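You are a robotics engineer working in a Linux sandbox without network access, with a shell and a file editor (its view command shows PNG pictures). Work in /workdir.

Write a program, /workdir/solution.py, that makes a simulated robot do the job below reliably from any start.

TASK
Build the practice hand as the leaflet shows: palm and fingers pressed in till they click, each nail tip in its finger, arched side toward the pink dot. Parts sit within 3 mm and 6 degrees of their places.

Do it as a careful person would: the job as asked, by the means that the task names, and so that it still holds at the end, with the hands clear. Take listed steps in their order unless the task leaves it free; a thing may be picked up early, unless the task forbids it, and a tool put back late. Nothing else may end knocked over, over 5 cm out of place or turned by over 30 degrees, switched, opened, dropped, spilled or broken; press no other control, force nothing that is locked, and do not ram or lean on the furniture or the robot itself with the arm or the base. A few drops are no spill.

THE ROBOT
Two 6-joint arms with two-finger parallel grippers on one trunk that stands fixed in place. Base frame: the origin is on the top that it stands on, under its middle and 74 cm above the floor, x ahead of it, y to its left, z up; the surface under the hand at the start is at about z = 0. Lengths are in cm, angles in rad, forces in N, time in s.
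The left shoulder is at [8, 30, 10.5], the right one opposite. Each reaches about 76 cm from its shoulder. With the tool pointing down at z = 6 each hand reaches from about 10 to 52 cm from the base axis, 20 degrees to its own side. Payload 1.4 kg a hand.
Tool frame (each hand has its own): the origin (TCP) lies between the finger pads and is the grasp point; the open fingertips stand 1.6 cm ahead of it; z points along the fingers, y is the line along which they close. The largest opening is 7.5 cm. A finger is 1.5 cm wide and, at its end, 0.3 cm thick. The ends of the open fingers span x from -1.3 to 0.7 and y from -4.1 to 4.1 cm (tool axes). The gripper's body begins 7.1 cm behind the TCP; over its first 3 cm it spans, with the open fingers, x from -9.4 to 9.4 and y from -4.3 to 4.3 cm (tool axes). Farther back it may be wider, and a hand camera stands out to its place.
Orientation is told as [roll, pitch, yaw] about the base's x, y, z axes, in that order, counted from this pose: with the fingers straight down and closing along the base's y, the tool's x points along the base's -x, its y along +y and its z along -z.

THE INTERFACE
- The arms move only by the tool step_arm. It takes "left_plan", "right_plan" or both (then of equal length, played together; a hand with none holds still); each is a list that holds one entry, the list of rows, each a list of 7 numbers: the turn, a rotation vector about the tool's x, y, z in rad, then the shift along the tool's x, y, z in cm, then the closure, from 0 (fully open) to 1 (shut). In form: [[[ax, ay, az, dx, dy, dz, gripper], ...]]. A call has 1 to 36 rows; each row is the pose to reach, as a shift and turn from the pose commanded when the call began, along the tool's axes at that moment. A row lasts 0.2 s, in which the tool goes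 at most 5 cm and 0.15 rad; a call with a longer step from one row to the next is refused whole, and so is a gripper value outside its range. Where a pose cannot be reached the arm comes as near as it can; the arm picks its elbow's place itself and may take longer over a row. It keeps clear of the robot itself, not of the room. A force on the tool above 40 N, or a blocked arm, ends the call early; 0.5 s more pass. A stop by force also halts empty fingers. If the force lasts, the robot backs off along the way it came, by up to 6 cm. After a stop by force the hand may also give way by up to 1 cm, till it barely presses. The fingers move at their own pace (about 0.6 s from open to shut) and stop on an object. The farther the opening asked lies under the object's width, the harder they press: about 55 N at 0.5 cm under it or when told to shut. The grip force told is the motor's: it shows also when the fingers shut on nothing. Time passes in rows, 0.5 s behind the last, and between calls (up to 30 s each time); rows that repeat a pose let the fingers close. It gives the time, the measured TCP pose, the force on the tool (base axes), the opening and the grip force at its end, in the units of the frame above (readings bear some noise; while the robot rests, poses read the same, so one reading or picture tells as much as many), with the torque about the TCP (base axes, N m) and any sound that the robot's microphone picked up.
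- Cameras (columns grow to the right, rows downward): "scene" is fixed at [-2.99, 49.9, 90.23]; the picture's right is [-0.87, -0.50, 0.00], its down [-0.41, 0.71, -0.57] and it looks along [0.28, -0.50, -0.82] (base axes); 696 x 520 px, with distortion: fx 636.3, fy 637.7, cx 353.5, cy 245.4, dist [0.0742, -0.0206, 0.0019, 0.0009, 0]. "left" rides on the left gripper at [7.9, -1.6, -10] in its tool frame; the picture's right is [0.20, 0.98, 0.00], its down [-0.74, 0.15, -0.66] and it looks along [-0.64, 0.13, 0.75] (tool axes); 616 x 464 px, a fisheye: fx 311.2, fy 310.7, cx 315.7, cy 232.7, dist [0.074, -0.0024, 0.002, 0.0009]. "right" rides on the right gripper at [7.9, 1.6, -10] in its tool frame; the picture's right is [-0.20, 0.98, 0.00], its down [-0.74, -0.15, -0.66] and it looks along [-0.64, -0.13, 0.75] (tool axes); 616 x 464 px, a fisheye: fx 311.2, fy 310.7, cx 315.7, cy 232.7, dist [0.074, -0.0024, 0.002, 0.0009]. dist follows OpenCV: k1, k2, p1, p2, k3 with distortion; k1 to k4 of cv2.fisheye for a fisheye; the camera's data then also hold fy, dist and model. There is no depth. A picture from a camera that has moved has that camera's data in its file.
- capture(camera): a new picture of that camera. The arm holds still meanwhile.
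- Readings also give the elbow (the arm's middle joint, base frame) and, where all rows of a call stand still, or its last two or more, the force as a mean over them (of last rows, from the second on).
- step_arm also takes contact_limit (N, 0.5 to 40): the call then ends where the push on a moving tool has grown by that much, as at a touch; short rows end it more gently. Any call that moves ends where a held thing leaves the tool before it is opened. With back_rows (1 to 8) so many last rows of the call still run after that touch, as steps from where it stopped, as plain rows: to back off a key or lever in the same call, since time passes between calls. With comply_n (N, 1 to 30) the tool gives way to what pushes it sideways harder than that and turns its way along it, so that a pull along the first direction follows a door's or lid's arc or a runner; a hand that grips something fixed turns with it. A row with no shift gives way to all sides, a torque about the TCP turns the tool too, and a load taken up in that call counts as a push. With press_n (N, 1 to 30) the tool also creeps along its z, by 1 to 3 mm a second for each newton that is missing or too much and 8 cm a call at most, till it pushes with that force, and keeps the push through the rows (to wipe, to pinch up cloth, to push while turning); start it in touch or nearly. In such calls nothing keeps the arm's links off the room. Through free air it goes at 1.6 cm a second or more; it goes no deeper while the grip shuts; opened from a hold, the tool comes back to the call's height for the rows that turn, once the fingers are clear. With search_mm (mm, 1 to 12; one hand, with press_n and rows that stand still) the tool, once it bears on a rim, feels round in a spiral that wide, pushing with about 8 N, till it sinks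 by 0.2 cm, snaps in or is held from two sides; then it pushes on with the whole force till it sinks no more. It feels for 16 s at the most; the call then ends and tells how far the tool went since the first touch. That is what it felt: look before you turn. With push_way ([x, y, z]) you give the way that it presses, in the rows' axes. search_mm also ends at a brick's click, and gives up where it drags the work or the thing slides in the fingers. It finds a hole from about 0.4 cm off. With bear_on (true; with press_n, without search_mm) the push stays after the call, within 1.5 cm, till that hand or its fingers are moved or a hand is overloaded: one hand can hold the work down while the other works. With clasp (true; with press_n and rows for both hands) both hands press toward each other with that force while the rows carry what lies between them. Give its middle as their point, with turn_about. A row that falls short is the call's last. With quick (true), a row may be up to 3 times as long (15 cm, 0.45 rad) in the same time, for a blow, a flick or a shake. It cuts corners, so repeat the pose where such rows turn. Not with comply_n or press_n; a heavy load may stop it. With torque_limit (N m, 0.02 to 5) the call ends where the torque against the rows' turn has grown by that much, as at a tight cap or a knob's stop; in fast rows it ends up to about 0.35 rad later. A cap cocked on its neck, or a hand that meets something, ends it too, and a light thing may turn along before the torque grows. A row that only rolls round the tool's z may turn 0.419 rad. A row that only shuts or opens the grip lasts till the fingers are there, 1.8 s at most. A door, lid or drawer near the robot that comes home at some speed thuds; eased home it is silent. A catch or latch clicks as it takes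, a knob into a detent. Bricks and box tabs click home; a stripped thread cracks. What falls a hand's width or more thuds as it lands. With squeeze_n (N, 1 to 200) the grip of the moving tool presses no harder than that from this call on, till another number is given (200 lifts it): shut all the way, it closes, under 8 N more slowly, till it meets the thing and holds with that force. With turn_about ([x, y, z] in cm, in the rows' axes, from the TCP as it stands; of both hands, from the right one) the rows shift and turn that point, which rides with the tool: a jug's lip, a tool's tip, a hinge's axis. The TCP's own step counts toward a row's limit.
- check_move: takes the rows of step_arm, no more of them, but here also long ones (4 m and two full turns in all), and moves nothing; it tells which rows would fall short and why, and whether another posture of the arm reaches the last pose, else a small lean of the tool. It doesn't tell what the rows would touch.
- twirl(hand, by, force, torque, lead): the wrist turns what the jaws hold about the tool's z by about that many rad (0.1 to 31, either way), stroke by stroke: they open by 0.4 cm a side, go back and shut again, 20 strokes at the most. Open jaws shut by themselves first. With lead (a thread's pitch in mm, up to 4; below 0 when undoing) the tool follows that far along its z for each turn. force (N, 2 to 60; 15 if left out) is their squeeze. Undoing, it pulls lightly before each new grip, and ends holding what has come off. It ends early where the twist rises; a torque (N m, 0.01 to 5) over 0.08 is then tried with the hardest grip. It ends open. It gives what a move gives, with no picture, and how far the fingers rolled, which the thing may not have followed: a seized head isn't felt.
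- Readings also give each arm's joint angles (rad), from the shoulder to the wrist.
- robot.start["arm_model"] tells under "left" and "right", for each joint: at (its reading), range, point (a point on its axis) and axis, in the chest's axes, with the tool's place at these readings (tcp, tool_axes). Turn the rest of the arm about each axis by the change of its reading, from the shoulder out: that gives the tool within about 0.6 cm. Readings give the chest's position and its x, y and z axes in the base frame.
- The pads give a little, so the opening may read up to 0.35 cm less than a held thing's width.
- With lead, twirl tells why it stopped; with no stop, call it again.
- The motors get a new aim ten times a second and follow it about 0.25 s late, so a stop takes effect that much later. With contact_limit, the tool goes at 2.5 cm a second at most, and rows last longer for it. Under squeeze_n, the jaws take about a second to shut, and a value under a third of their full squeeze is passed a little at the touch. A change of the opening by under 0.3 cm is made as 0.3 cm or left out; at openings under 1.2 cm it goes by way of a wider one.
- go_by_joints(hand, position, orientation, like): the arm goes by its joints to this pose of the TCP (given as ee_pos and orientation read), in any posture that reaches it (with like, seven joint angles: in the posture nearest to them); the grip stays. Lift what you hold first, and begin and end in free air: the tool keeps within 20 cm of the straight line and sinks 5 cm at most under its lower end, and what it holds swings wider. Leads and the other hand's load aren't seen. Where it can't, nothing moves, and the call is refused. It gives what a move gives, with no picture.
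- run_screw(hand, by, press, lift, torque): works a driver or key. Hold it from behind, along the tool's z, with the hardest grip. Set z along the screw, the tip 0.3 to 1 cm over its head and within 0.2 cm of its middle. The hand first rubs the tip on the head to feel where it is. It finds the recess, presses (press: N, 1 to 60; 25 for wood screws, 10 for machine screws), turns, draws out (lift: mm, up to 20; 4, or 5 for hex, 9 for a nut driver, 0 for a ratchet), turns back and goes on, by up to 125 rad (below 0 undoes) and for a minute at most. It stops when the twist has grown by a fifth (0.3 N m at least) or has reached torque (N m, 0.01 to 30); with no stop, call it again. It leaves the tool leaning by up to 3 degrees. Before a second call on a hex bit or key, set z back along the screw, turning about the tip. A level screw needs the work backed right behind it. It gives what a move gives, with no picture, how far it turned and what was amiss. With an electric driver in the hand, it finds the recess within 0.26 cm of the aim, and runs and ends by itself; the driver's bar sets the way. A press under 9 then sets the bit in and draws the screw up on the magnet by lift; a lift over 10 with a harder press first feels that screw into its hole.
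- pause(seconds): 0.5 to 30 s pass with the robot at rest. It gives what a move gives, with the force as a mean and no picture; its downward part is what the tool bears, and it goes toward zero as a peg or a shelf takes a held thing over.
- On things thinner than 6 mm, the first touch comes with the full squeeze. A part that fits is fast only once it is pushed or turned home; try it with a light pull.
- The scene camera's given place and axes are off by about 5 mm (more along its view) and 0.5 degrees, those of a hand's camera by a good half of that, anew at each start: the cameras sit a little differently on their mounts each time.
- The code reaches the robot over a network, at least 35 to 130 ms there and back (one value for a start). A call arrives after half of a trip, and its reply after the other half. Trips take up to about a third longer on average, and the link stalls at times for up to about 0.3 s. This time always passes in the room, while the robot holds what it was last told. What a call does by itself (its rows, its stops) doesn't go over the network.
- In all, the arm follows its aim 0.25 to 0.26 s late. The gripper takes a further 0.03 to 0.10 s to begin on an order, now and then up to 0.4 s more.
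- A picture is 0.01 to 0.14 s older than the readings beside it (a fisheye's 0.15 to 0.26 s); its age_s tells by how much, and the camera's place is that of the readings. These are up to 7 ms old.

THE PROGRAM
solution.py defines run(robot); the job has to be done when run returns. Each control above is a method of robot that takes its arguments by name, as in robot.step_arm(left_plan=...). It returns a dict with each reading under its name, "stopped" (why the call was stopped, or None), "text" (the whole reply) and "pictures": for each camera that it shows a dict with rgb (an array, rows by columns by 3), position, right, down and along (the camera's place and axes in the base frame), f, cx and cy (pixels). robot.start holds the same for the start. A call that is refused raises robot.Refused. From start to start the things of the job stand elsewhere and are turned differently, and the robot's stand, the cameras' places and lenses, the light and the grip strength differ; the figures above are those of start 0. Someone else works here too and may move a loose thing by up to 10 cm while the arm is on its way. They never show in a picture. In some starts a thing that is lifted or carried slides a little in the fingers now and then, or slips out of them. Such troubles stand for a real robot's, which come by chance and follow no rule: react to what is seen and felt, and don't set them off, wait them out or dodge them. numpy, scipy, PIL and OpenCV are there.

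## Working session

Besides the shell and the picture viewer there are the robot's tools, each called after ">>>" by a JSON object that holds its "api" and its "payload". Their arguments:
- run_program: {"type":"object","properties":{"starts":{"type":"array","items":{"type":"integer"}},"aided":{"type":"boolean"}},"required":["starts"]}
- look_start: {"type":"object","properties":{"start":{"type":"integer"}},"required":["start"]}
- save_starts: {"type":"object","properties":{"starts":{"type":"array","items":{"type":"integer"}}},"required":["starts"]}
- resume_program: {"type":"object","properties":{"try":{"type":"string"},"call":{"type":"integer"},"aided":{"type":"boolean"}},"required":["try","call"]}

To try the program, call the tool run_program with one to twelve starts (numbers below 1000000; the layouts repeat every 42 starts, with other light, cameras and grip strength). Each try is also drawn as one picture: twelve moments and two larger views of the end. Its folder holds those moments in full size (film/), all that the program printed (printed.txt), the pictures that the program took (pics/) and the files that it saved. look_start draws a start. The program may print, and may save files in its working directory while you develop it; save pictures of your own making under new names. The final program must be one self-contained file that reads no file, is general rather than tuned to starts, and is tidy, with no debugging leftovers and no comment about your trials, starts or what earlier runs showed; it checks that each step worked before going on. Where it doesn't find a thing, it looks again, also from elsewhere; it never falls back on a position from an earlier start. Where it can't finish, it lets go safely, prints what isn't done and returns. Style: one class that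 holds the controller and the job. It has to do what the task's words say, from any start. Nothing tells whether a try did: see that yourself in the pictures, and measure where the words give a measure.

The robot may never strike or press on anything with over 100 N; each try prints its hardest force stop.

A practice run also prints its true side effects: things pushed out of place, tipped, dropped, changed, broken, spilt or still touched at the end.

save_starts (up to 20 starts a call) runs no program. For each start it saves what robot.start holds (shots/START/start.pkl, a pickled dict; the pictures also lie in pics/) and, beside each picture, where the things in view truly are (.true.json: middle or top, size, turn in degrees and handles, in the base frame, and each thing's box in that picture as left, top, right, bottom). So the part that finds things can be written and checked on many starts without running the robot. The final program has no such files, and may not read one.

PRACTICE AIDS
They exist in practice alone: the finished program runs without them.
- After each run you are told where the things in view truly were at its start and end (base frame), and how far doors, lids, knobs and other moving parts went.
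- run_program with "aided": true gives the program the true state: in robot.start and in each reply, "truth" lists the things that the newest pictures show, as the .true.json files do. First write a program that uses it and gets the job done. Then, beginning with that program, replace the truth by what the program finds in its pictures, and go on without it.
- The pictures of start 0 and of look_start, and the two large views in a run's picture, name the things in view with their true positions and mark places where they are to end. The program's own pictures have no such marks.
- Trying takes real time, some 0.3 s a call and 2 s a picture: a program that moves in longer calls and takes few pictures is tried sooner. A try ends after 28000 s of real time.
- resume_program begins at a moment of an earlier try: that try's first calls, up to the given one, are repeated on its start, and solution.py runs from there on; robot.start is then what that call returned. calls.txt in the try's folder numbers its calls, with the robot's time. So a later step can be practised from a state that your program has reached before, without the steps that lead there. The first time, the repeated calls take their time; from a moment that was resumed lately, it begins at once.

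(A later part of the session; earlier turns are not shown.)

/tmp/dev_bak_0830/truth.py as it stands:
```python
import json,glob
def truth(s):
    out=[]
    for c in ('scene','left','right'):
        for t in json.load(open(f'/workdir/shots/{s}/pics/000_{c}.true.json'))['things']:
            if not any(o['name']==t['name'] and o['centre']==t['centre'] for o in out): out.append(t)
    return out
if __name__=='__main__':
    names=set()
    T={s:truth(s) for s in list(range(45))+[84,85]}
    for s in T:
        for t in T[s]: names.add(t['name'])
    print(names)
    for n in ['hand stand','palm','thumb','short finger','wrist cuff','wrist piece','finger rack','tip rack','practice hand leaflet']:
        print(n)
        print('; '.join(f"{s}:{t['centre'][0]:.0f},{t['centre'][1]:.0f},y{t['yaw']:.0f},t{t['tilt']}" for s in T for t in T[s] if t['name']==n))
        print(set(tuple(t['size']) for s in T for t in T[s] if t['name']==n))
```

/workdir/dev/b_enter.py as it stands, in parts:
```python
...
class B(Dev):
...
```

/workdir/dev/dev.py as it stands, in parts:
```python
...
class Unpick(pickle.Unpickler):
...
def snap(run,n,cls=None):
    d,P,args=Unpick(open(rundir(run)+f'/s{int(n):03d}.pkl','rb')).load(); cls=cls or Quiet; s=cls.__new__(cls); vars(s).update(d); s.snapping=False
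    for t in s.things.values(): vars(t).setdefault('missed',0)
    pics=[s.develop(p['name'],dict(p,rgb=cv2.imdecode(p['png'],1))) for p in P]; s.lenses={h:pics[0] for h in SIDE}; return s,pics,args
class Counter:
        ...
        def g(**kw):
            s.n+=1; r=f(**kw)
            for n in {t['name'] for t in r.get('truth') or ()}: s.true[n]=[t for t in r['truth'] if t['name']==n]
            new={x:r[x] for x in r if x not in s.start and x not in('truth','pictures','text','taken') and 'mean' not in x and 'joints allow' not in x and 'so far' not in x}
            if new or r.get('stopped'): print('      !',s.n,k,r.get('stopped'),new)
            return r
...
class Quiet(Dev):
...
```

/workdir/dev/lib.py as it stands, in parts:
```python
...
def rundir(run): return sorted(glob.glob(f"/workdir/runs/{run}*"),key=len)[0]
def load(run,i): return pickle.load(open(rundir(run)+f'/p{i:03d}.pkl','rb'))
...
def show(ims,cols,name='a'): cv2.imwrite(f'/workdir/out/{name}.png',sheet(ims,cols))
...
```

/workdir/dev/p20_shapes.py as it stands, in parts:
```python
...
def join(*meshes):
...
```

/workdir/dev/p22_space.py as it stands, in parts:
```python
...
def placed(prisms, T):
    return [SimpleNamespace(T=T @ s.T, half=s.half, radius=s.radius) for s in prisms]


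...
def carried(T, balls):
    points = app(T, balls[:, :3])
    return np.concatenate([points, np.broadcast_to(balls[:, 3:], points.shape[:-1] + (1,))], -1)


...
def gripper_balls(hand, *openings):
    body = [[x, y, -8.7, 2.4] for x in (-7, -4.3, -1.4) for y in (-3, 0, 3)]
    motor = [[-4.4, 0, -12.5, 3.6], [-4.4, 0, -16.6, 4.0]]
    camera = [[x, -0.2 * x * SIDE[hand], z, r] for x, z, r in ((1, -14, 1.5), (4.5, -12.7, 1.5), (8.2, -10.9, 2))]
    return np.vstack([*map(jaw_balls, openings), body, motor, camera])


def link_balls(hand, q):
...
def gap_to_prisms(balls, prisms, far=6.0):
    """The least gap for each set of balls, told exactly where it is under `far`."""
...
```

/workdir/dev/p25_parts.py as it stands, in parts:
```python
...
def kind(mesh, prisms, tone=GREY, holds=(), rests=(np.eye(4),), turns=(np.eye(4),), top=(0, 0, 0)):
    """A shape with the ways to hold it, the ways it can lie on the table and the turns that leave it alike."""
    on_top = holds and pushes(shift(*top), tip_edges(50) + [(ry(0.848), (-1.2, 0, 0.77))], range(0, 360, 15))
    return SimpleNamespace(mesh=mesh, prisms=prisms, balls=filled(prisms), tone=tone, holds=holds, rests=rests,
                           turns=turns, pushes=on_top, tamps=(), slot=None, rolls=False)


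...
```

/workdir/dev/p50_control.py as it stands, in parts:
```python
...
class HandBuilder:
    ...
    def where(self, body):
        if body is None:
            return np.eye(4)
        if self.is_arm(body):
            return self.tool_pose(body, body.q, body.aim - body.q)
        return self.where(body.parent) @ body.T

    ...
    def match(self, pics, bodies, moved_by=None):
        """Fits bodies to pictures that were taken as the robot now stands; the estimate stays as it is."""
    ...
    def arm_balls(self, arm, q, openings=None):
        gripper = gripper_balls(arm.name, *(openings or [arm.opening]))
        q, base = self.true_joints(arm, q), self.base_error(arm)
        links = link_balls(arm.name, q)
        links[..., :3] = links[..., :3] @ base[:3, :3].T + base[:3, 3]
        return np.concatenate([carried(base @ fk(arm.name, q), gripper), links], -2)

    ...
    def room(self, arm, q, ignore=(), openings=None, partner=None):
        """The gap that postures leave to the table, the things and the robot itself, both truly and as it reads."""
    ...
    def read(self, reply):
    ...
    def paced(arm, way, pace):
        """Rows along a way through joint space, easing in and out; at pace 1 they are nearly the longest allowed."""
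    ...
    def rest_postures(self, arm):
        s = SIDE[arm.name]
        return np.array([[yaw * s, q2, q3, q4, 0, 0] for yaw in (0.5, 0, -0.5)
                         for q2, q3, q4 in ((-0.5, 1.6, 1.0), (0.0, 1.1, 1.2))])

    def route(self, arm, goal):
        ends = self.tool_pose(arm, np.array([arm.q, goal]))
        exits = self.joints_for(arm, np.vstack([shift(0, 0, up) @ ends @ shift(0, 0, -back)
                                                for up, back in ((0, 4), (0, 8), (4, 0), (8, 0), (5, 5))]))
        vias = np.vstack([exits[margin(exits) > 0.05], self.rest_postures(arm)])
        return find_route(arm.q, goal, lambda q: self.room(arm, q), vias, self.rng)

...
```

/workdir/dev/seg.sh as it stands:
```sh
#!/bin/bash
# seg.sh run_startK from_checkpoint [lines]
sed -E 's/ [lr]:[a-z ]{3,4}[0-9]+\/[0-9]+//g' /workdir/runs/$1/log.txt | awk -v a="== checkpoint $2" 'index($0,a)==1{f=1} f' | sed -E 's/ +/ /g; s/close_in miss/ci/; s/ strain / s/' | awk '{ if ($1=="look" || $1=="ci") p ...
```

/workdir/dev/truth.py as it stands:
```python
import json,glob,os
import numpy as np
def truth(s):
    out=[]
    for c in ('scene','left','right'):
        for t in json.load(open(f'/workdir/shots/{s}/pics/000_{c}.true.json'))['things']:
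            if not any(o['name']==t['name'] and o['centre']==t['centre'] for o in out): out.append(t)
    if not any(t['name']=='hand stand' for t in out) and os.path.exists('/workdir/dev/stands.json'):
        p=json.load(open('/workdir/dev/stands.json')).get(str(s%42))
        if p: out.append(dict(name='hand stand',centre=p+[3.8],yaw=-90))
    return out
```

```bash
cd /workdir/dev; W=330 ./seg.sh 049_start239 "red nail" 12 | cut -c1-330; python - <<'E'
from lib import *
ims=[cv2.imread(rundir('049_start239')+f'/l{n:03d}.jpg')[:400,:400] for n in (166,167,168,169,170,171,172,173)]
ims=[cv2.copyMakeBorder(i,0,400-i.shape[0],0,400-i.shape[1],0) for i in ims]
show(ims,4)
E
```

```text
== checkpoint red nail: call 819 t=1641
 TRUE red nail 0,0,1/1/0 stand [36.0, 5.0] -90.0
pick purple nail left 1.5 tool z [ 0.643 0. -0.766] y [0. 1. 0.]
 look 166 tip ra q0.83 try0 s4; ci 2.2 [-0.16 0.053 -0.74 ]; ci 0 [-0.706 -0.642 0.04 ]; grasp width 0.2 0.32
 look 167 tip ra q0.67 try8 s26; look 168 tip ra q0.58 tryj0.00 s4; look 169 tip ra q0.29 tryj0.56 s18; jam [79. 77.]
held 1.3 False
 look 170 purple q0.77 try8 s13; look 171 purple q0.78 try0 s8; peck 0 miss ( 0.0 1.2 -0.8|-0.1 0.2 -0.0) off ( -0.3 -0.8 3.3|-0.1 0.0 -0.4)
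 look 172 purple q0.73 try8 s27; peck 1 miss ( -0.7 -1.2 -0.5| 1.2 0.2 -0.1) off ( -0.5 -0.2 -6.6| 1.2 0.2 -0.1)
RES purple 0.32 tilt 0 dy -0.9 dr 1.4 True ( -0.5 -0.2 -6.6| 1.2 0.2 -0.1)
 look 173 purple q0.78 try8a s3; peck 0 miss ( 0.3 -0.1 -1.5|-0.4 -0.0 -0.0) off ( -0.2 -2.0 2.7| 2.5 0.2 -0.3)
 look 174 purple q0.73 try8 s9; peck 1 miss ( -0.2 -0.6 0.8| 1.3 0.0 -0.1) off ( -0.2 0.3 -6.2| 4.3 0.1 -0.1)
RES purple 0.32 tilt 1 dy -0.9 dr 1.4 True ( -0.2 0.3 -6.2| 4.3 0.1 -0.1)
```

View /workdir/out/a.png

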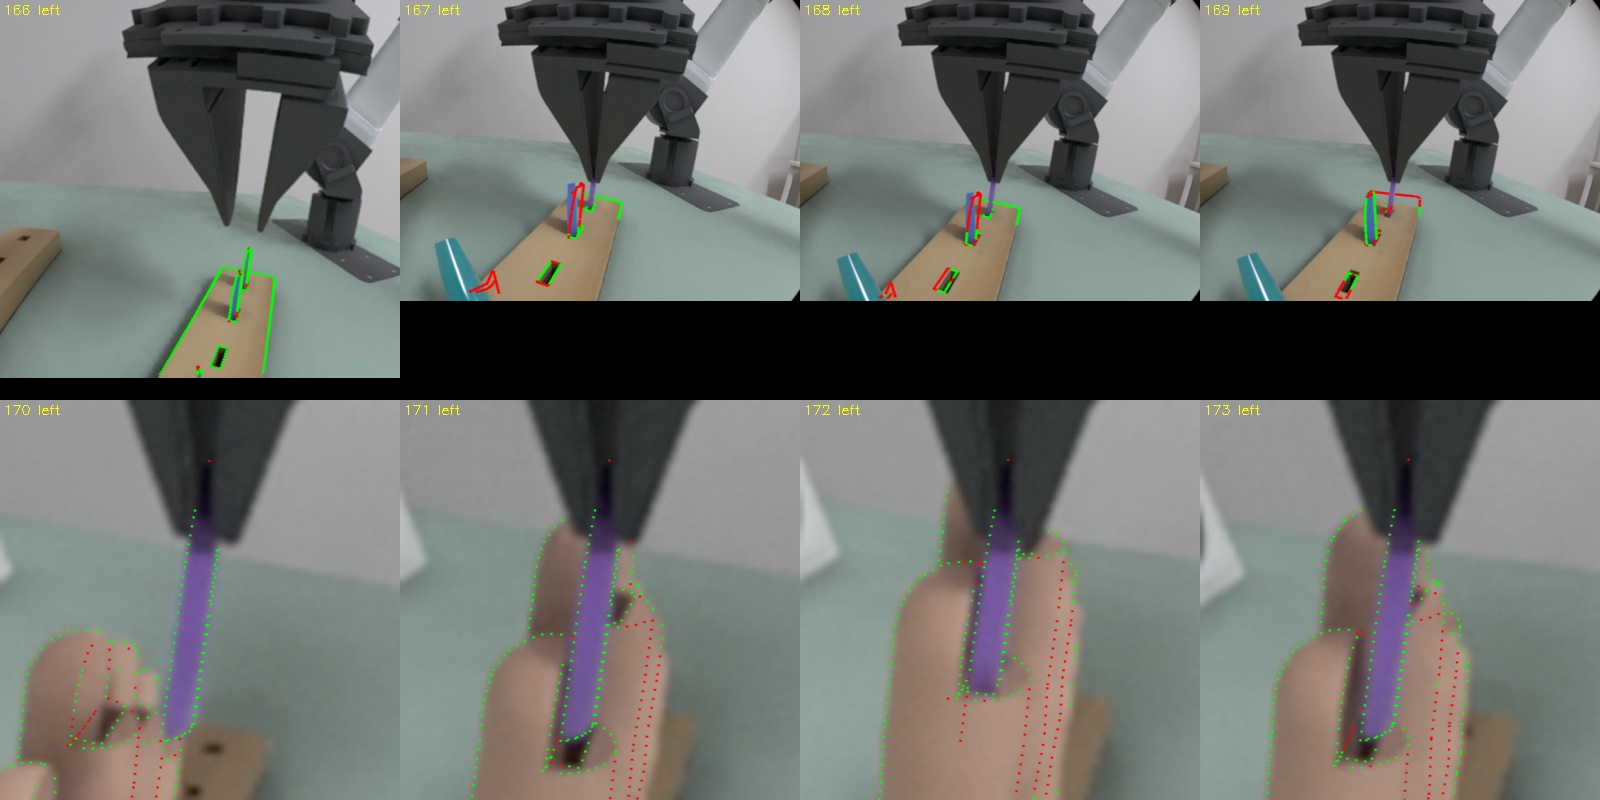

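```bash
cd /workdir/dev; cat p22_space.py; python - <<'E'
from dev import *
s,pics,args=snap('049_start239',167)
a=s.arms['left']; B=s.arm_balls(a,a.q)
print(np.round(s.where(a),2)); print('cam',s.where(s.cameras['left'])[:3,3])
for n in ['yellow nail','teal nail','blue nail','tip rack']:
    t=s.things[n]; P=placed(t.kind.prisms,s.where(t)); g=np.array([gap_to_prisms(b[None],P) for b in B]); k=g.argmin()
    print(n,np.round(s.where(t)[:3,3],1),'gap %.2f'%g[k],k,len(B),np.round(B[k],1), 'in tool',np.round(app(inv(s.where(a))@s.where(t),[0,0,3.5]),1))
E
sed -n '/call 8[23][0-9]/p' /workdir/runs/049_start239/calls.txt | head -3; sed -n 820,836p /workdir/runs/049_start239/calls.txt | cut -c1-200
```

```text
# ---------------------------------------------------------------- free space
# The robot and what it holds are balls (rows of x, y, z, radius); the room is prisms.


def prism(half, centre=(0, 0, 0), radius=0.0, R=None):
    """A box whose upright edges are rounded."""
    return SimpleNamespace(T=pose(R, centre), half=np.array(half, float), radius=radius)


def placed(prisms, T):
    return [SimpleNamespace(T=T @ s.T, half=s.half, radius=s.radius) for s in prisms]


def distance(solid, points):
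    p = abs((points - solid.T[:3, 3]) @ solid.T[:3, :3]) - solid.half
    x, y, z = p[..., 0] + solid.radius, p[..., 1] + solid.radius, p[..., 2]
    flat = np.hypot(np.maximum(x, 0), np.maximum(y, 0)) + np.minimum(np.maximum(x, y), 0) - solid.radius
    return np.hypot(np.maximum(flat, 0), np.maximum(z, 0)) + np.minimum(np.maximum(flat, z), 0)


def filled(prisms):
    """Balls that roughly fill the given prisms."""
    balls = []
    for s in prisms:
        r = s.half.min()
        axes = [np.linspace(r - h, h - r, 1 + int(np.ceil(1.5 * (h - r) / max(r, 0.4)))) for h in s.half]
        points = app(s.T, np.stack(grid(*axes), -1))
        balls.append(np.c_[points, np.maximum(-distance(s, points), 0.1)])
    return np.vstack(balls)


def carried(T, balls):
    points = app(T, balls[:, :3])
    return np.concatenate([points, np.broadcast_to(balls[:, 3:], points.shape[:-1] + (1,))], -1)


def jaw_balls(opening):
    balls = []
    for z, low, inner, outer, count in ((1.3, -0.7, 0, 0.3, 3), (0.9, -1.08, 0, 0.38, 2), (0.5, -1.45, 0, 0.45, 3),
                                        (0.05, -1.83, 0.02, 0.52, 2), (-0.4, -2.2, 0.05, 0.6, 4),
                                        (-0.9, -2.65, 0.08, 0.72, 2), (-1.4, -3.1, 0.1, 0.85, 4), (-2.1, -3.7, 0.15, 1.1, 2),
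                                        (-2.8, -4.3, 0.2, 1.4, 4), (-4.4, -5.8, 0.25, 2.1, 4), (-6.4, -8.8, 0.3, 2.8, 4)):
        r = (outer - inner) / 2
        balls += [[x, side * (opening / 2 + inner + r), z, r]
                  for x in np.linspace(low + r, 0.7 - r, count) for side in (-1, 1)]
    return np.array(balls)


def gripper_balls(hand, *openings):
    body = [[x, y, -8.7, 2.4] for x in (-7, -4.3, -1.4) for y in (-3, 0, 3)]
    motor = [[-4.4, 0, -12.5, 3.6], [-4.4, 0, -16.6, 4.0]]
    camera = [[x, -0.2 * x * SIDE[hand], z, r] for x, z, r in ((1, -14, 1.5), (4.5, -12.7, 1.5), (8.2, -10.9, 2))]
    return np.vstack([*map(jaw_balls, openings), body, motor, camera])


def link_balls(hand, q):
    _, p, axes = chain(hand, q)
    upper, elbow, pitch, wrist = (p[..., k, :] for k in (1, 2, 3, 4))
    along, side = unit(pitch - elbow), axes[..., 2, :]
    crook = elbow + 1.4 * along + 5.8 * np.cross(along, side)
    fork = elbow + 4.5 * along + 3.8 * np.cross(along, side)
    centres = ([upper + (elbow - upper) * t for t in (0, 0.2, 0.4, 0.6, 0.8, 1)] + [fork - 3.2 * side, fork + 3.2 * side]
               + [crook + (pitch - crook) * t for t in (0.05, 0.25, 0.45, 0.65, 0.83, 1)]
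               + [wrist + 5.5 * axes[..., 4, :], (pitch + wrist) / 2 + 4 * axes[..., 4, :]])
    radii = [5.3, 4.5, 4, 4, 4.5, 5.4, 4.8, 4.8, 4.5, 4.2, 4.2, 4, 4, 4.6, 4.3, 3.3]
    centres = np.stack(centres, -2)
    return np.concatenate([centres, np.broadcast_to(np.c_[radii], centres.shape[:-1] + (1,))], -1)


def gap_to_prisms(balls, prisms, far=6.0):
    """The least gap for each set of balls, told exactly where it is under `far`."""
    flat = balls.reshape(-1, 4)
    gaps = np.full(len(flat), far)
    low = flat[:, 2] - flat[:, 3]
    for s in prisms:
        extent = abs(s.T[:3, :3]) @ s.half + far
        k = np.flatnonzero(low < s.T[2, 3] + extent[2])
        k = k[(abs(flat[k, :2] - s.T[:2, 3]) - flat[k, 3:] < extent[:2]).all(1)]
        gaps[k] = np.minimum(gaps[k], distance(s, flat[k, :3]) - flat[k, 3])
    return gaps.reshape(balls.shape[:-1]).min(-1)


def gap_to_balls(balls, others, far=6.0):
    flat = balls.reshape(-1, 4)
    gaps = np.full(len(flat), far)
    for ball in others:
        k = np.flatnonzero(abs(flat[:, 1] - ball[1]) - flat[:, 3] < ball[3] + far)
        gaps[k] = np.minimum(gaps[k], norm(flat[k, :3] - ball[:3]) - flat[k, 3] - ball[3])
    return gaps.reshape(balls.shape[:-1]).min(-1)


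def gap_to_own_arm(balls, links):
    """The gap between a hand's balls and the upper part of its arm."""
    balls, upper = balls[..., None, :], links[..., None, :5, :]
    return (norm(balls[..., :3] - upper[..., :3]) - balls[..., 3] - upper[..., 3]).min((-1, -2))


def gap_to_table(balls):
    return (balls[..., 2] - balls[..., 3]).min(-1)


ROBOT_BODY = [prism((5.3, 5.3, 4.5), (0, 0, 4.5), 5.3), prism((2.8, 2.8, 50), (-15, 0, 53), 2.8, ry(-0.31)),
              *[prism((4.2, 10.5, 0.9), (6, y, 0.9)) for y in (-30, 30)],
              *[prism((4.5, 4.5, 4), (6, y, 4), 4) for y in (-30, 30)]]
KEEP_OUT = [*ROBOT_BODY[:2], *[prism((4.2, 11.2, 3.15), (6, y, 3.15)) for y in (-30, 30)]]
FIXTURES = [*KEEP_OUT, prism((100, 10, 100), (40, -63, 50)), prism((10, 100, 100), (88, 0, 50))]  # and the work's bounds
# Where things and walls may stand; the arms keep out of there till they have seen better.
LOW_THINGS, LEAFLET_ZONE = prism((30, 60, 5), (46, 0, 5)), prism((20, 60, 15), (66, 0, 6), 0, ry(0.47))
CORNER_WALLS = [prism((10, 100, 100), rz(yaw) @ [74, 0, 50], 0, rz(yaw)) for yaw in (-np.pi / 4, np.pi / 4)]
BACK_WALL = prism((100, 10, 100), (0, 52, 50))  # as seen from the stand
OPEN_TABLE = np.array([33.0, 0, 0])
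NOBODY = np.zeros((0, 4))
JAW_BALLS, BODY_BALLS, LINK_BALLS = len(jaw_balls(0)), len(gripper_balls("left")), len(link_balls("left", LOW))


def between(a, b, step=0.05):
    """Joint angles along the straight way from a to b, without a."""
    count = max(int(np.ceil(abs(b - a).max() / step)), 1)
    return a + (b - a) * np.arange(1, count + 1)[:, None] / count


def find_route(start, goal, room, likely, rng, wanted=2.3):
    """Corners of a way through joint space; room(q) tells the gap that postures leave."""
    ends = np.array([start, goal])
    at_ends = np.minimum(room(ends), wanted) - 0.25

    def free(a, b):
        q = between(a, b, 0.04)
        need = np.minimum(at_ends + 6 * abs(q[:, None] - ends).max(-1), wanted).min(-1)
        return (room(q[::4]) >= need[::4]).all() and (room(q) >= need).all()

    if free(start, goal):
        return [goal]
    weights = np.array([1, 1, 1, 0.5, 0.5, 0.3])
    trees = [[(start, [])], [(goal, [])]]
    for attempt, spread in enumerate((0.0, 0.2, 0.35, 0.5, 0.7) + (0.15, 0.3, 0.5) * 4):
        seeds = np.array([q for q, _ in min(trees, key=len)]) if attempt > 4 else np.vstack([likely, ends, ends.mean(0)])
        vias = likely if spread == 0 else (
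            seeds[rng.integers(len(seeds), size=150)] + rng.normal(0, spread, (150, 6)) * [0.6, 0.6, 0.6, 1, 1, 1])
        vias = np.clip(vias, LOW + 0.05, HIGH - 0.05)
        vias = vias[room(vias) >= wanted]
        for via in (vias if attempt > 4 else vias[np.argsort(norm((vias[:, None] - ends) * weights).sum(1))])[:16]:
            ways = []
            for tree in trees:
                near = sorted(tree[1:], key=lambda knot: norm((knot[0] - via) * weights))[:2]
                way = next((path + [via] for q, path in tree[:1] + near if free(q, via)), None)
                if way:
                    tree.append((via, way))
                    ways.append(way)
            if len(ways) == 2:
                return ways[0] + ways[1][-2::-1] + [goal]
    return None
[[  0.37   0.88  -0.31  21.42]
 [  0.67  -0.48  -0.57 -20.65]
 [ -0.65   0.    -0.76   4.66]
 [  0.     0.     0.     1.  ]]
cam [26.015 -9.166  7.325]
yellow nail [27.9 -9.   0.4] gap 1.93 81 98 [26.3 -8.2  7.6  2. ] in tool [10.7  0.  -8.1]
teal nail [ 26.2 -11.9   0.4] gap 2.76 81 98 [26.3 -8.2  7.6  2. ] in tool [ 8.1 -0.  -5.9]
blue nail [ 22.8 -17.8   0.4] gap 1.75 38 98 [ 21.4 -19.4   5.5   0.4] in tool [ 2.9 -0.1 -1.5]
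tip rack [ 24.5 -14.9  -0. ] gap 1.78 5 98 [ 21.4 -21.2   3.3   0.2] in tool [ 5.7 -0.1 -3.3]
820 1651.0 s capture
821 1655.3 s step_arm
822 1656.5 s pause
823 1660.9 s step_arm
824 1662.1 s pause
825 1664.8 s step_arm
826 1666.0 s step_arm
827 1667.2 s pause
828 1667.3 s capture
829 1669.8 s step_arm
830 1671.0 s pause
831 1671.1 s capture
832 1673.3 s step_arm
833 1675.3 s step_arm
834 1682.7 s step_arm
835 1692.1 s step_arm
836 1693.3 s pause
```

```bash
cd /workdir/dev; python - <<'E'
import glob,re
for f in sorted(glob.glob('/workdir/runs/0[34][0-9]_*/log.txt')):
    r=f.split('/')[-2]
    if r[:3] not in ('037','038','040','045','047','049'): continue
    L=open(f).read().splitlines(); out=[]
    for i,l in enumerate(L):
        m=re.match(r'\s+look (\d+) tip ra q(\S+) try(\d\S*) strain (\d+)(.*)',l)
        if m:
            bad=[x for x in re.findall(r'[lr]:(yell|teal|red |blue|purp)(\d+)/(\d+)',m[5]) if int(x[1])<40 and int(x[2])>25]
            if bad: out.append(m[1]+':'+','.join(b[0][0]+b[1] for b in bad))
    if out: print(r,' '.join(out)[:200])
E
grep -n "TONES" -A3 p20_shapes.py | head -20
```

```text
037_start125 120:t30
037_start89 156:t17
037_start92 136:t10 143:b39
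038_start108 144:b35
040_start156 136:b16
045_start122 138:t39 139:b22
045_start128 131:p17 133:b9 154:b8 155:b10 165:b20
045_start143 161:b29
045_start161 134:b21 144:b16 145:b12 155:b19
047_start221 166:t39
047_start224 142:b0 152:b11 163:b31
047_start227 165:b28
047_start229 132:b12
047_start231 146:b13
049_start232 276:y6,t2 278:y21,t32 280:t20,b5 281:t17,b0 307:b13 308:b22
049_start234 211:t36
049_start235 218:b13 244:b17
049_start238 215:t27,b36 247:b36
049_start239 167:t1,b11 193:y10,t11,b4 195:y9,t17,b21 197:t10 198:y28,t27 200:t22 201:y11,t13,b10 204:y10,t13,b11 206:y7,t16,b15 209:y6,t16,b14 211:y5,b8 214:y13,t13 220:t9,b14 227:t11 262:t15 294:b13 296:b4 299:b
049_start241 168:b2 195:t28
6:TONES = np.array([[0, 0], [-0.13, 0.01], [0.29, 0.31], [0.22, 0.45], [0.27, 0.85], [0.9, 0.1],
7-                  [1.1, 0.75], [0.36, -0.44], [0.13, 1.1], [-0.6, -0.28], [-0.31, -0.7]])
8-
9-
```

```bash
cd /workdir/dev; python - <<'E'
from lib import *
L=[('049_start232',276),('049_start232',278),('049_start232',281),('049_start232',307),('047_start224',142),('047_start224',152),('045_start128',131),('045_start128',154),('045_start161',145),('049_start241',168),('047_start229',132),('037_start92',136)]
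ims=[cv2.imread(rundir(r)+f'/l{n:03d}.jpg')[:400,:400] for r,n in L]
ims=[cv2.copyMakeBorder(i,0,400-i.shape[0],0,400-i.shape[1],0) for i in ims]
show(ims,4)
E
```

```text
(no output)
```

View /workdir/out/a.png

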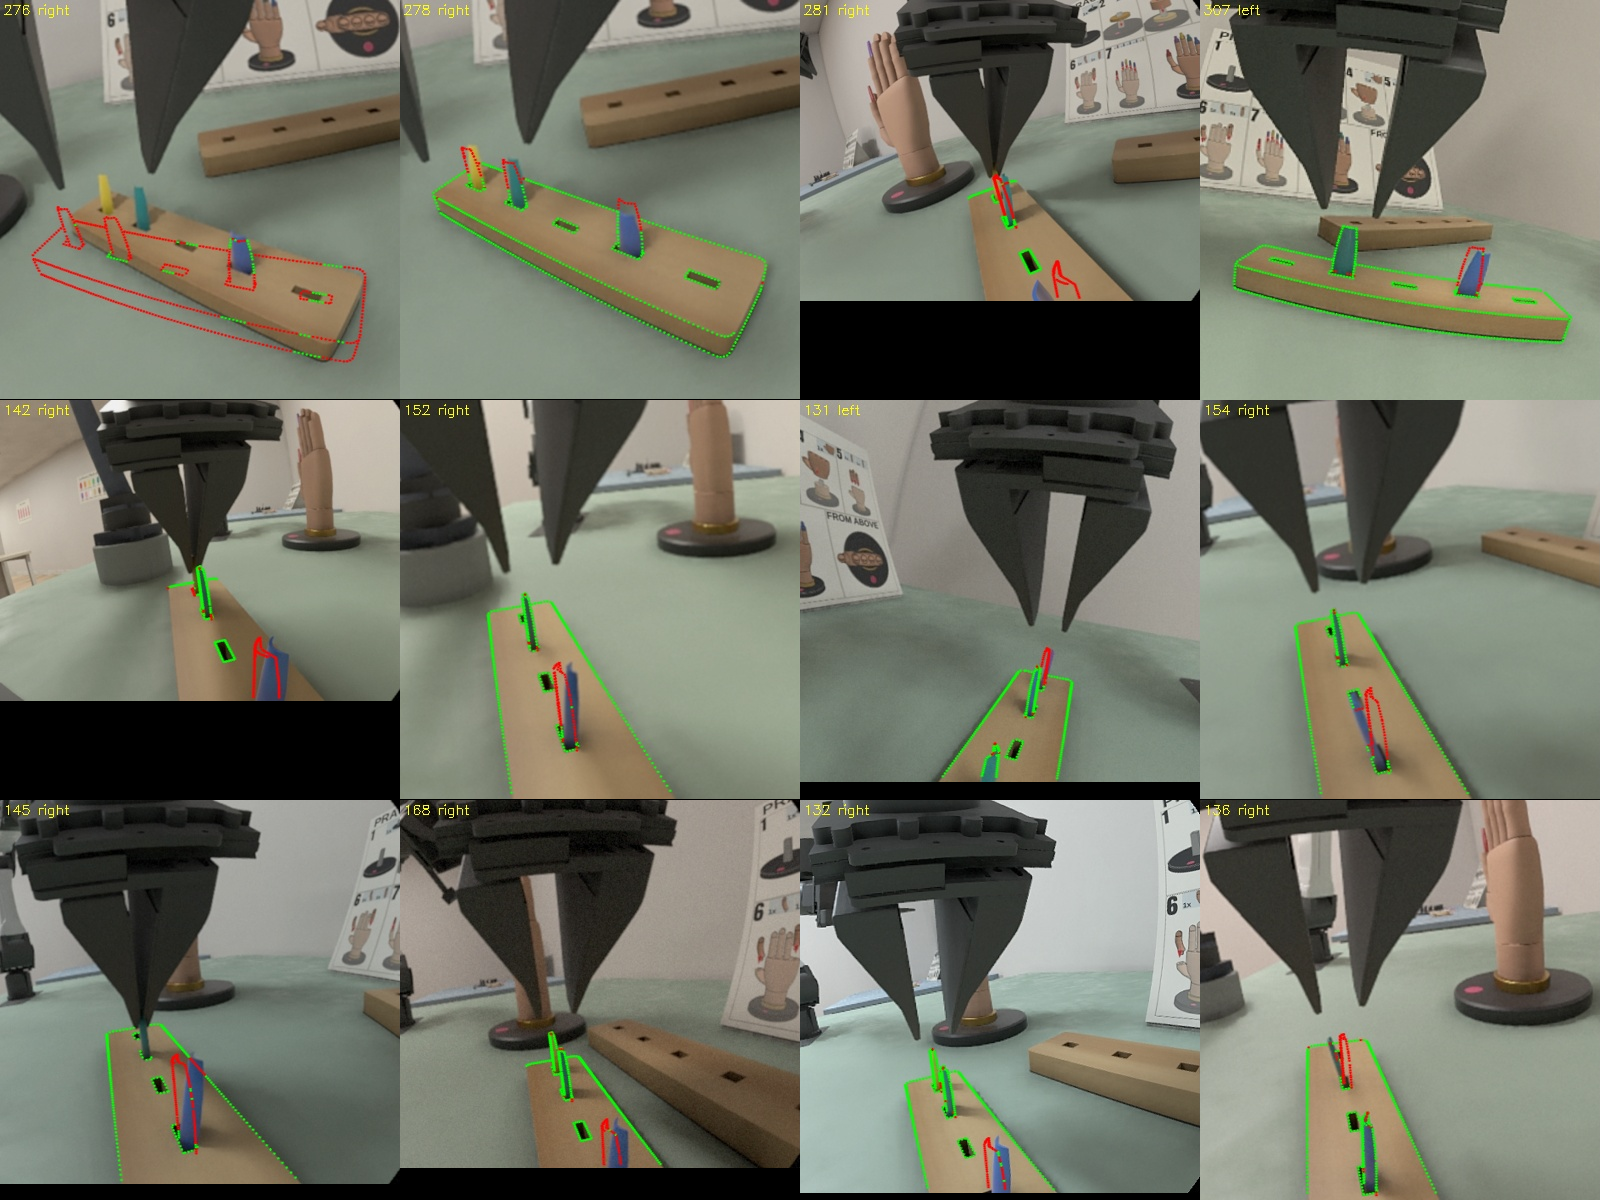

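```bash
cd /workdir/dev; W=300 ./seg.sh 049_start232 "palm" 14; echo ......;  W=300 ./seg.sh 049_start232 "red nail" 400 | grep -v "peck\|wriggle\|^RES\|arch\|tamp" | head -50
```

```text
== checkpoint palm: call 284 t=567
 TRUE palm 0,0,0/0/0 stand [31.0, 0.0] -90.0
 way -279 -205
 look 71 finger q0.50 try8a s7; look 72 index q0.10 try26 s9; search 73 finge+0.9/15,0.8/6
 way -40 -103
 look 74 finger q0.50 try8 s0; look 75 index q0.13 try26 s9; way -222 -286
 look 76 finger q0.55 try8a s21; look 77 index q0.03 try26 s1; search 78 finge+0.0/100
 way 21 -13
 look 79 finger q0.55 try8 s0; look 80 index q0.04 try26 s0; way -1 -42
 look 81 finger q0.54 try8a s18; look 82 index q0.09 try26 s2; search 83 finge+0.0/100
 way 12 -16
 look 84 finger q0.54 try8 s1; look 85 index q0.09 try26 s1; search 86 index-1.5/43,1.4/38 thumb+2.5/100,1.5/42 short+2.4/100,1.7/62
 search 87 index-0.9/10,0.9/10 thumb+2.5/100,0.8/7 short+2.4/100,0.8/6
 search 88 index-1.1/21,1.0/18 thumb+2.5/100,1.1/18 short+2.4/100,1.1/22
......
== checkpoint red nail: call 980 t=2123
 TRUE red nail 0,1,1/-1/0 stand [31.0, 0.0] -90.0
pick purple nail left 4.9 tool z [ 0.643 0. -0.766] y [0. 1. 0.]
 look 248 tip ra q0.82 try0 s21; ci 2.2 [-1.107 0.067 -1.68 ]; ci 0 [ 0.562 -0.309 -1.927]; ci 0 [-0.024 0.558 0.25 ]; grasp width 0.22 0.32
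 look 249 tip ra q0.77 try8 s33; look 250 tip ra q0.79 tryj0.00 s16; look 251 tip ra q0.42 tryj0.66 s11; jam [155. 106.]
held 1.2 False
 look 271 purple q0.76 try8 s9; down ( 0.5 0.2 0.1| 0.0 -0.0 0.1)
 look 272 purple q0.79 try0 s4; released ( 0.2 -0.2 -0.3|-1.0 0.3 0.5) []
 push left 0.7 [-0. 0.866 -0.5 ] [-1. 0. 0.]
 look 274 purple q0.72 try0 s6; released ( -0.1 0.1 -0.1|-0.5 0.3 -0.0) []
== checkpoint purple nail: call 1122 t=2460
 TRUE purple nail 0,1,1/-1/0 stand [31.0, 0.0] -90.0
pick yellow nail left 4.6 tool z [ 0. 0.766 -0.643] y [-1. 0. 0.]
 look 275 tip ra q0.82 try0 s24; ci 2.2 [ 0.725 1.321 -0.804]; ci 0 [ 0.013 -1.228 -0.437]; grasp width 0.0 1.0
yellow nail: the jaws didn't close on the yellow nail
 way -104 -150
 way 194 136
 look 278 tip ra q0.83 try0 s1; look 279 yellow q0.66 try9 s2;pick yellow nail right 4.9 tool z [-0.643 0. -0.766] y [ 0. -1. 0.]
 look 280 tip ra q0.82 try8 s2; ci 2.2 [-0.628 0.594 0.718]; ci 0 [ 1.196 -1.796 0.259]; ci 0 [-0.817 0.291 -0.163]; grasp width 0.22 0.32
 look 281 tip ra q0.78 try8 s2; look 282 tip ra q0.77 tryj0.00 s1; look 283 tip ra q0.48 tryj0.45 s35; jam [95. 93.]
held 1.1 False
 look 303 yellow q0.76 try0 s5; down ( -0.6 0.1 0.1|-0.1 0.1 0.6)
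 look 304 yellow q0.79 try0 s6; released ( -0.3 -0.2 0.0|-0.5 -0.3 -0.2) []
 push left 0.7 [-0. 0.866 -0.5 ] [-1. 0. 0.]
 look 306 yellow q0.74 try0 s2; released ( -0.2 0.3 -0.5|-1.2 0.6 -0.3) []
== checkpoint yellow nail: call 1281 t=2764
 TRUE yellow nail -1,1,1/-1/0 stand [31.0, 0.0] -90.0
pick teal nail left 5.1 tool z [ 0. 0.766 -0.643] y [-1. 0. 0.]
 look 307 tip ra q0.82 try0 s9; ci 2.2 [-1.79 -0.163 -1.329]; ci 0 [ 1.427 0.187 -1.219]; grasp width 0.0 1.0
teal nail: the jaws didn't close on the teal nail
 way 219 185
 look 308 tip ra q0.84 try0 s6; look 309 teal n q0.63 try8 s2;pick teal nail right 5.9 tool z [ 0. 0.766 -0.643] y [-1. 0. 0.]
 look 310 tip ra q0.81 try0 s11; ci 2.2 [-0.17 0.726 0.873]; ci 0 [ 0.871 -0.269 -0.158]; grasp width 0.95 1.0
 look 311 tip ra q0.76 try0 s6; look 312 tip ra q0.80 tryj0.00 s6; look 313 tip ra q0.18 tryj0.70 s5; jam [365. 121.]
 look 314 teal n q0.68 try0 s1;held 1.8 False
 ! 1318 step_arm stopped in row 15 (right hand): the held thing left the tool; the commanded pose is now the measured one {'heard': 'thud', 'stopped in row 15 (right hand)': 'the held thing left the tool; the commanded pose is now the measured one'}
teal nail: the teal nail slipped out of the right hand
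pick teal nail right 15.0 tool z [-0.208 0.978 0. ] y [ 0. 0. -1.]
 ci 2.2 [ 0.376 0.953 -0.922]; ci 0 [ 1.137 -1.301 -1.933]; grasp width 3.41 3.52
held inf 13.2
 ci 2.2 [ 1.792 -0.756 -0.767]; ci 0 [-1.289 0.152 0.185]; grasp width 1.1 1.2
held inf 8.8
 ci 2.2 [-3.632 0.476 1.854]; ci 2.2 [ 1.088 -0.839 -1.141]; ci 0 [ 0.377 -0.398 0.724]; grasp width 0.18 0.32
held 1.4 False
 look 347 teal n q0.75 try0 s12; down ( -1.0 0.0 -0.2|-0.1 0.9 1.5)
 look 348 teal n q0.79 try0 s8; released ( -0.3 -0.2 -0.1|-1.2 -0.6 0.8) []
 push left 0.8 [-0. 0.866 -0.5 ] [-1. 0. 0.]
 look 350 teal n q0.74 try0 s17; released ( -0.0 -0.0 -0.0|-0.2 0.4 -2.7) []
== checkpoint teal nail: call 1514 t=3210
 TRUE teal nail -1,0,1/-1/0 stand [31.0, 0.0] -90.0
```

```bash
cd /workdir/dev; W=300 ./seg.sh 049_start241 "cuff" 400 | uniq -c | head -30; grep -B6 -A3 "no free way" /workdir/runs/049_start23[49]/log.txt | cut -c1-200 | sed 's/.*log.txt//' 
```

```text
      1 == checkpoint cuff: call 110 t=219
      1  TRUE cuff 0,0,0/0/0 stand [31.0, 5.0] -90.0
      1  ! 111 step_arm None {'right hand out of reach, approached as far as the arm can': 'row 3 (row 3: the arm would meet the other arm; short by 0.7 cm and 0.035 rad)'}
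      1  ! 113 step_arm None {'right hand out of reach, approached as far as the arm can': 'row 1 (row 1: the arm would meet the other arm; short by 0.7 cm and 0.035 rad)'}
      1 wrist piece: the right arm can't go to its rest
      1  ! 115 step_arm None {'right hand out of reach, approached as far as the arm can': 'row 1 (row 1: the arm would meet the other arm; short by 1.2 cm and 0.07 rad)'}
      1  ! 117 step_arm None {'right hand out of reach, approached as far as the arm can': 'row 1 (row 1: the arm would meet the other arm; short by 0.9 cm and 0.035 rad)'}
      1 wrist piece: the right arm can't go to its rest
      1  ! 119 step_arm None {'right hand out of reach, approached as far as the arm can': 'row 1 (row 1: the arm would meet the other arm; short by 1.2 cm and 0.052 rad)'}
      1  ! 121 step_arm None {'right hand out of reach, approached as far as the arm can': 'row 1 (row 1: the arm would meet the other arm; short by 0.8 cm and 0.035 rad)'}
      1 wrist piece: the right arm can't go to its rest
      1  ! 123 step_arm None {'right hand out of reach, approached as far as the arm can': 'row 1 (row 1: the arm would meet the other arm; short by 1.1 cm and 0.07 rad)'}
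      1  ! 125 step_arm None {'right hand out of reach, approached as far as the arm can': 'row 1 (row 1: the arm would meet the other arm; short by 0.9 cm and 0.035 rad)'}
      1 wrist piece: the right arm can't go to its rest
      1  ! 127 step_arm None {'right hand out of reach, approached as far as the arm can': 'row 1 (row 1: the arm would meet the other arm; short by 1.1 cm and 0.052 rad)'}
      1  ! 129 step_arm None {'right hand out of reach, approached as far as the arm can': 'row 1 (row 1: the arm would meet the other arm; short by 0.9 cm and 0.035 rad)'}
      1 wrist piece: the right arm can't go to its rest
      1  ! 131 step_arm None {'right hand out of reach, approached as far as the arm can': 'row 1 (row 1: the arm would meet the other arm; short by 1.1 cm and 0.052 rad)'}
      1  ! 133 step_arm None {'right hand out of reach, approached as far as the arm can': 'row 1 (row 1: the arm would meet the other arm; short by 0.8 cm and 0.035 rad)'}
      1 wrist piece: the right arm can't go to its rest
      1  ! 135 step_arm None {'right hand out of reach, approached as far as the arm can': 'row 1 (row 1: the arm would meet the other arm; short by 1.1 cm and 0.07 rad)'}
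      1  ! 137 step_arm None {'right hand out of reach, approached as far as the arm can': 'row 1 (row 1: the arm would meet the other arm; short by 0.9 cm and 0.035 rad)'}
      1 wrist piece: the right arm can't go to its rest
      1  ! 139 step_arm None {'right hand out of reach, approached as far as the arm can': 'row 1 (row 1: the arm would meet the other arm; short by 1.2 cm and 0.052 rad)'}
      1  ! 141 step_arm None {'right hand out of reach, approached as far as the arm can': 'row 1 (row 1: the arm would meet the other arm; short by 0.9 cm and 0.035 rad)'}
      1 wrist piece: the right arm can't go to its rest
      1  ! 143 step_arm None {'right hand out of reach, approached as far as the arm can': 'row 1 (row 1: the arm would meet the other arm; short by 1.1 cm and 0.052 rad)'}
      1  ! 145 step_arm None {'right hand out of reach, approached as far as the arm can': 'row 1 (row 1: the arm would meet the other arm; short by 0.9 cm and 0.035 rad)'}
      1 wrist piece: the right arm can't go to its rest
      1  ! 147 step_arm None {'right hand out of reach, approached as far as the arm can': 'row 1 (row 1: the arm would meet the other arm; short by 1.1 cm and 0.052 rad)'}
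-   close_in miss 2.2 [ 0.393 -0.238 -0.566]
-   close_in miss 0 [-0.22   0.082 -0.129]
-   grasp width 6.82 6.85
-      look 49 palm q0.79 try0 strain 0 l:palm80/311
-held inf 3.6
-      look 50 palm q0.79 try0 strain 0 l:palm81/307
:palm: no free way for the right arm
-held inf 3.6
-      look 51 palm q0.79 try0 strain 0 l:palm80/307
-      look 52 palm q0.78 try0 strain 5 r:palm79/265 l:palm79/307
--
-   close_in miss 2.2 [-0.44  -0.517 -0.827]
-   close_in miss 0 [0.289 0.57  0.39 ]
-   grasp width 6.83 6.85
-      look 40 palm q0.78 try0 strain 0 l:palm80/278
-held inf 3.7
-      look 41 palm q0.75 try0 strain 1 l:palm76/279
:palm: no free way for the right arm
-held inf 3.7
-      look 42 palm q0.77 try0 strain 0 l:palm79/277
-      look 43 palm q0.80 try0 strain 10 r:palm82/256 l:palm79/276
```

```bash
cd /workdir/dev; grep -n "" /workdir/runs/049_start241/log.txt | sed -n '18,42p;112,135p' | cut -c1-220; python - <<'E'
from dev import *
d=Unpick(open(rundir('049_start241')+'/c_cuff.pkl','rb')).load(); s=Quiet.__new__(Quiet); vars(s).update(d)
for h,a in s.arms.items(): print(h,np.round(a.q,2),np.round(s.where(a)[:3,3],1),np.round(s.where(a)[:3,2],2),'room',s.room(a,a.q))
l,r=s.arms['left'],s.arms['right']
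A,B=s.arm_balls(l,l.q),s.arm_balls(r,r.q)
D=cdist(A[:,:3],B[:,:3])-A[:,3:]-B[:,3]; i,j=np.unravel_index(D.argmin(),D.shape); print(D.min(),i,j,len(A),A[i],B[j])
way=s.route(r,s.rest_postures(r)[0]); print(np.round(way,2))
tr=s.paced(r,np.vstack([r.q,way]),1.0)
for q in tr[:8]:
    B=s.arm_balls(r,q); D=cdist(A[:,:3],B[:,:3])-A[:,3:]-B[:,3]; i,j=np.unravel_index(D.argmin(),D.shape)
    a=np.vstack([carried(fk('left',l.q),gripper_balls('left',l.opening)),link_balls('left',l.q)]); b=np.vstack([carried(fk('right',q),gripper_balls('right',r.opening)),link_balls('right',q)])
    E=cdist(a[:,:3],b[:,:3])-a[:,3:]-b[:,3]; k,m=np.unravel_index(E.argmin(),E.shape)
    print('%.2f'%D.min(),i,j,'nominal %.2f'%E.min(),k,m)
E
```

```text
18:      search 18 wrist+2.1/79,2.1/79 short-2.0/58,2.0/58 palm+2.5/100 thumb+2.5/100,2.3/72
19:      search 19 short-2.1/61,1.8/47 wrist+2.5/79,2.5/79 palm+2.5/100,1.9/75 thumb+2.5/100,2.4/75
20:      search 20 short-2.0/57,2.0/57 wrist+2.5/80,2.5/100 palm+2.5/100 thumb+2.5/100,2.4/79
21:      search 21 short+2.3/71,2.3/71 wrist+2.5/100 palm+2.5/100 thumb+2.5/100,2.1/56
22:== checkpoint survey: call 69 t=148
23:errors stand:4.3,1 leafl:2.9,2 finge:1.2,1 tip r:1.4,1 cuff:0.7,1 wrist:1.2,1 palm:0.7,1 thumb:0.9,1 short:1.5,5
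24:      search 22 cuff+2.3/78,2.3/77
25:      look 23 cuff q0.78 try0 strain 1 l:cuff80/225
26:pick cuff left 1.3 tool z [ 0.259  0.    -0.966] y [0. 1. 0.]
27:      look 24 cuff q0.77 try0 strain 4 l:cuff80/191
28:   close_in miss 2.2 [ 1.101 -0.14  -0.835]
29:   close_in miss 0 [ 0.292  0.275 -0.084]
30:   grasp width 4.65 4.76
31:      look 25 cuff q0.80 try0 strain 2 l:cuff82/201
32:held 0.9 False
33:      look 26 cuff q0.76 try0 strain 4 l:stan79/256 l:cuff80/201 r:stan76/186 r:cuff71/92
34:      look 27 cuff q0.76 try0 strain 4 l:stan80/261 l:cuff79/202 r:stan75/173 r:cuff74/84
35:   peck 0 miss ( -0.0  -0.4  -0.9|-0.1  0.1 -0.0) off ( -0.2  -0.1   3.4| 0.1  0.3 -0.3)
36:      look 28 cuff q0.78 try0 strain 5 l:stan81/258 l:cuff80/202 r:stan75/163 r:cuff77/86
37:   peck 1 miss (  0.3  -0.8   0.1|-0.0  0.2 -0.2) off (  0.1  -0.6  -6.4| 0.2  0.3 -0.3)
38:      look 29 cuff q0.74 try0 strain 8 l:stan74/374 l:cuff78/176 r:stan83/109 r:cuff71/71
39:   down (  0.7  -0.4  -0.2| 0.5 -1.3 -0.8)
40:      look 30 cuff q0.77 try0 strain 9 l:stan75/346 l:cuff79/156 r:stan75/162 r:cuff80/83
41:   released (  0.7  -0.2  -0.6| 2.3 -1.0 -2.7) []
42:== checkpoint cuff: call 110 t=219
112:wrist piece: the right arm can't go to its rest
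113:      ! 203 step_arm None {'right hand out of reach, approached as far as the arm can': 'row 1 (row 1: the arm would meet the other arm; short by 1.1 cm and 0.052 rad)'}
114:      ! 205 step_arm None {'right hand out of reach, approached as far as the arm can': 'row 1 (row 1: the arm would meet the other arm; short by 0.9 cm and 0.035 rad)'}
115:wrist piece: the right arm can't go to its rest
116:== checkpoint wrist piece: call 205 t=293
117:   TRUE wrist piece -94,231,-24/-59/0 stand [31.0, 5.0] -90.0
118:      search 31 wrist+2.6/82,2.6/82
119:      look 32 wrist  q0.82 try0 strain 8 l:wris84/225
120:pick wrist piece left 0.7 tool z [ 0.5    0.    -0.866] y [0. 1. 0.]
121:      look 33 wrist  q0.81 try0 strain 8 l:wris84/176
122:   close_in miss 2.2 [ 0.835 -1.155 -1.221]
123:   close_in miss 0 [ 0.311 -0.436 -0.692]
124:   grasp width 3.9 4.02
125:      look 34 wrist  q0.79 try0 strain 6 l:wris81/192
126:held 0.7 False
127:      look 35 wrist  q0.78 try0 strain 20 l:stan75/242 l:cuff80/144 l:wris78/195 r:stan76/213 r:cuff80/79 r:wris83/75
128:      look 36 wrist  q0.78 try0 strain 6 l:stan75/244 l:cuff81/158 l:wris79/193 r:stan76/199 r:cuff81/78 r:wris81/74
129:   peck 0 miss ( -1.0  -0.3  -0.5|-0.2  0.2 -0.0) off ( -0.9  -0.3   3.2|-0.1  0.2 -0.4)
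130:      look 37 wrist  q0.78 try0 strain 4 l:stan74/235 l:cuff80/162 l:wris79/193 r:stan76/190 r:cuff81/79 r:wris80/71
131:   peck 1 miss (  0.2  -0.3  -0.9| 0.1  0.3  0.1) off (  0.2  -0.2  -7.3| 0.2  0.3 -0.1)
132:      look 38 wrist  q0.75 try0 strain 20 l:stan79/319 l:cuff79/126 l:wris78/161 r:stan81/143 r:cuff80/47 r:wris72/66
133:   down (  0.8   0.1  -0.1| 0.1  0.0 -0.1)
134:      look 39 wrist  q0.76 try0 strain 16 l:stan78/282 l:cuff81/106 l:wris78/156 r:stan77/170 r:cuff80/47 r:wris78/100
135:   released (  0.6  -0.1  -0.2|-0.1  0.3 -0.4) []
left [-0.79  0.22  1.77  0.92 -0.15  0.79] [31.5  6.6  6.8] [ 0.01 -0.26 -0.97] room 2.7760410883960187
right [ 1.51  0.17  1.75  0.95 -0.9   0.04] [18.8  3.2 15.4] [ 0.8   0.19 -0.57] room 3.0
3.6943287651750807 60 4 98 [26.717  0.846 15.006  1.25 ] [22.158  1.41  17.209  0.15 ]
[[ 1.51  0.17  1.59  1.1  -0.89  0.04]
 [ 0.5  -0.5   1.6   1.    0.    0.  ]
 [-0.5  -0.5   1.6   1.    0.    0.  ]]
4.07 68 2 nominal 1.14 68 0
4.19 88 96 nominal 2.55 68 2
3.58 94 60 nominal 0.82 95 60
3.12 95 60 nominal 0.94 95 60
3.82 68 3 nominal 1.70 68 1
3.71 95 61 nominal 1.76 95 61
4.82 95 61 nominal 2.89 95 61
6.42 96 1 nominal 5.24 96 7
```

```bash
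cd /workdir/dev; grep -h "out of reach" /workdir/runs/0[34][0-9]_*/log.txt | sed -E 's/.*\(row [0-9]+: ([^;]*);.*/\1/' | sort | uniq -c; grep -c "would meet the other" /workdir/runs/0[34][0-9]_*/log.txt | grep -v ":0"; grep -n -m2 -B14 "no room for the left arm" /workdir/runs/049_start236/log.txt | cut -c1-180 | tail -32
```

```text
     25 joint 4 at its end (1 is at the shoulder)
     13 the arm can't take that pose from this posture
     78 the arm would meet the other arm
     78 the arm would meet the robot's body
/workdir/runs/034_start87/log.txt:1
/workdir/runs/034_start92/log.txt:1
/workdir/runs/034_start99/log.txt:1
/workdir/runs/040_start164/log.txt:25
/workdir/runs/046_start211/log.txt:1
/workdir/runs/047_start220/log.txt:1
/workdir/runs/049_start241/log.txt:48
709-== checkpoint ring finger: call 1337 t=3287
710-   TRUE ring finger 0,0,2/-179/0 stand [36.1, 5.1] -90.0
711-pick index finger left 1.8 tool z [ 0.683  0.183 -0.707] y [-0.259  0.966  0.   ]
712-      look 210 index  q0.43 try8 strain 8 l:stan78/45 l:palm76/195 l:inde45/160 l:midd44/92 l:ring69/46
713-index finger: the index finger isn't where it was
714-      look 211 index  q0.72 try0 strain 16 l:stan82/52 l:cuff75/33 l:wris59/51 l:palm75/235 l:inde76/123 l:midd80/124 l:ring72/119
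715-   released ( -0.1   0.1   0.3|-2.1  0.2 -0.4) []
716-pick index finger left 2.3 tool z [ 0.5   -0.    -0.866] y [-0. -1.  0.]
717-      look 212 index  q0.52 try8 strain 22 l:stan78/114 l:cuff84/16 l:palm78/160 l:inde56/76 l:midd73/89 l:ring31/89
718-   close_in miss 2.2 [-2.525 -0.171  0.398]
719-   close_in miss 0 [ 0.566 -0.823 -0.232]
720-   grasp width 1.69 1.8
721-      look 213 index  q0.53 try50 strain 1 l:inde56/127
722-held 1.2 False
723:index finger: no room for the left arm
724-held 2.5 False
725:index finger: no room for the left arm
```

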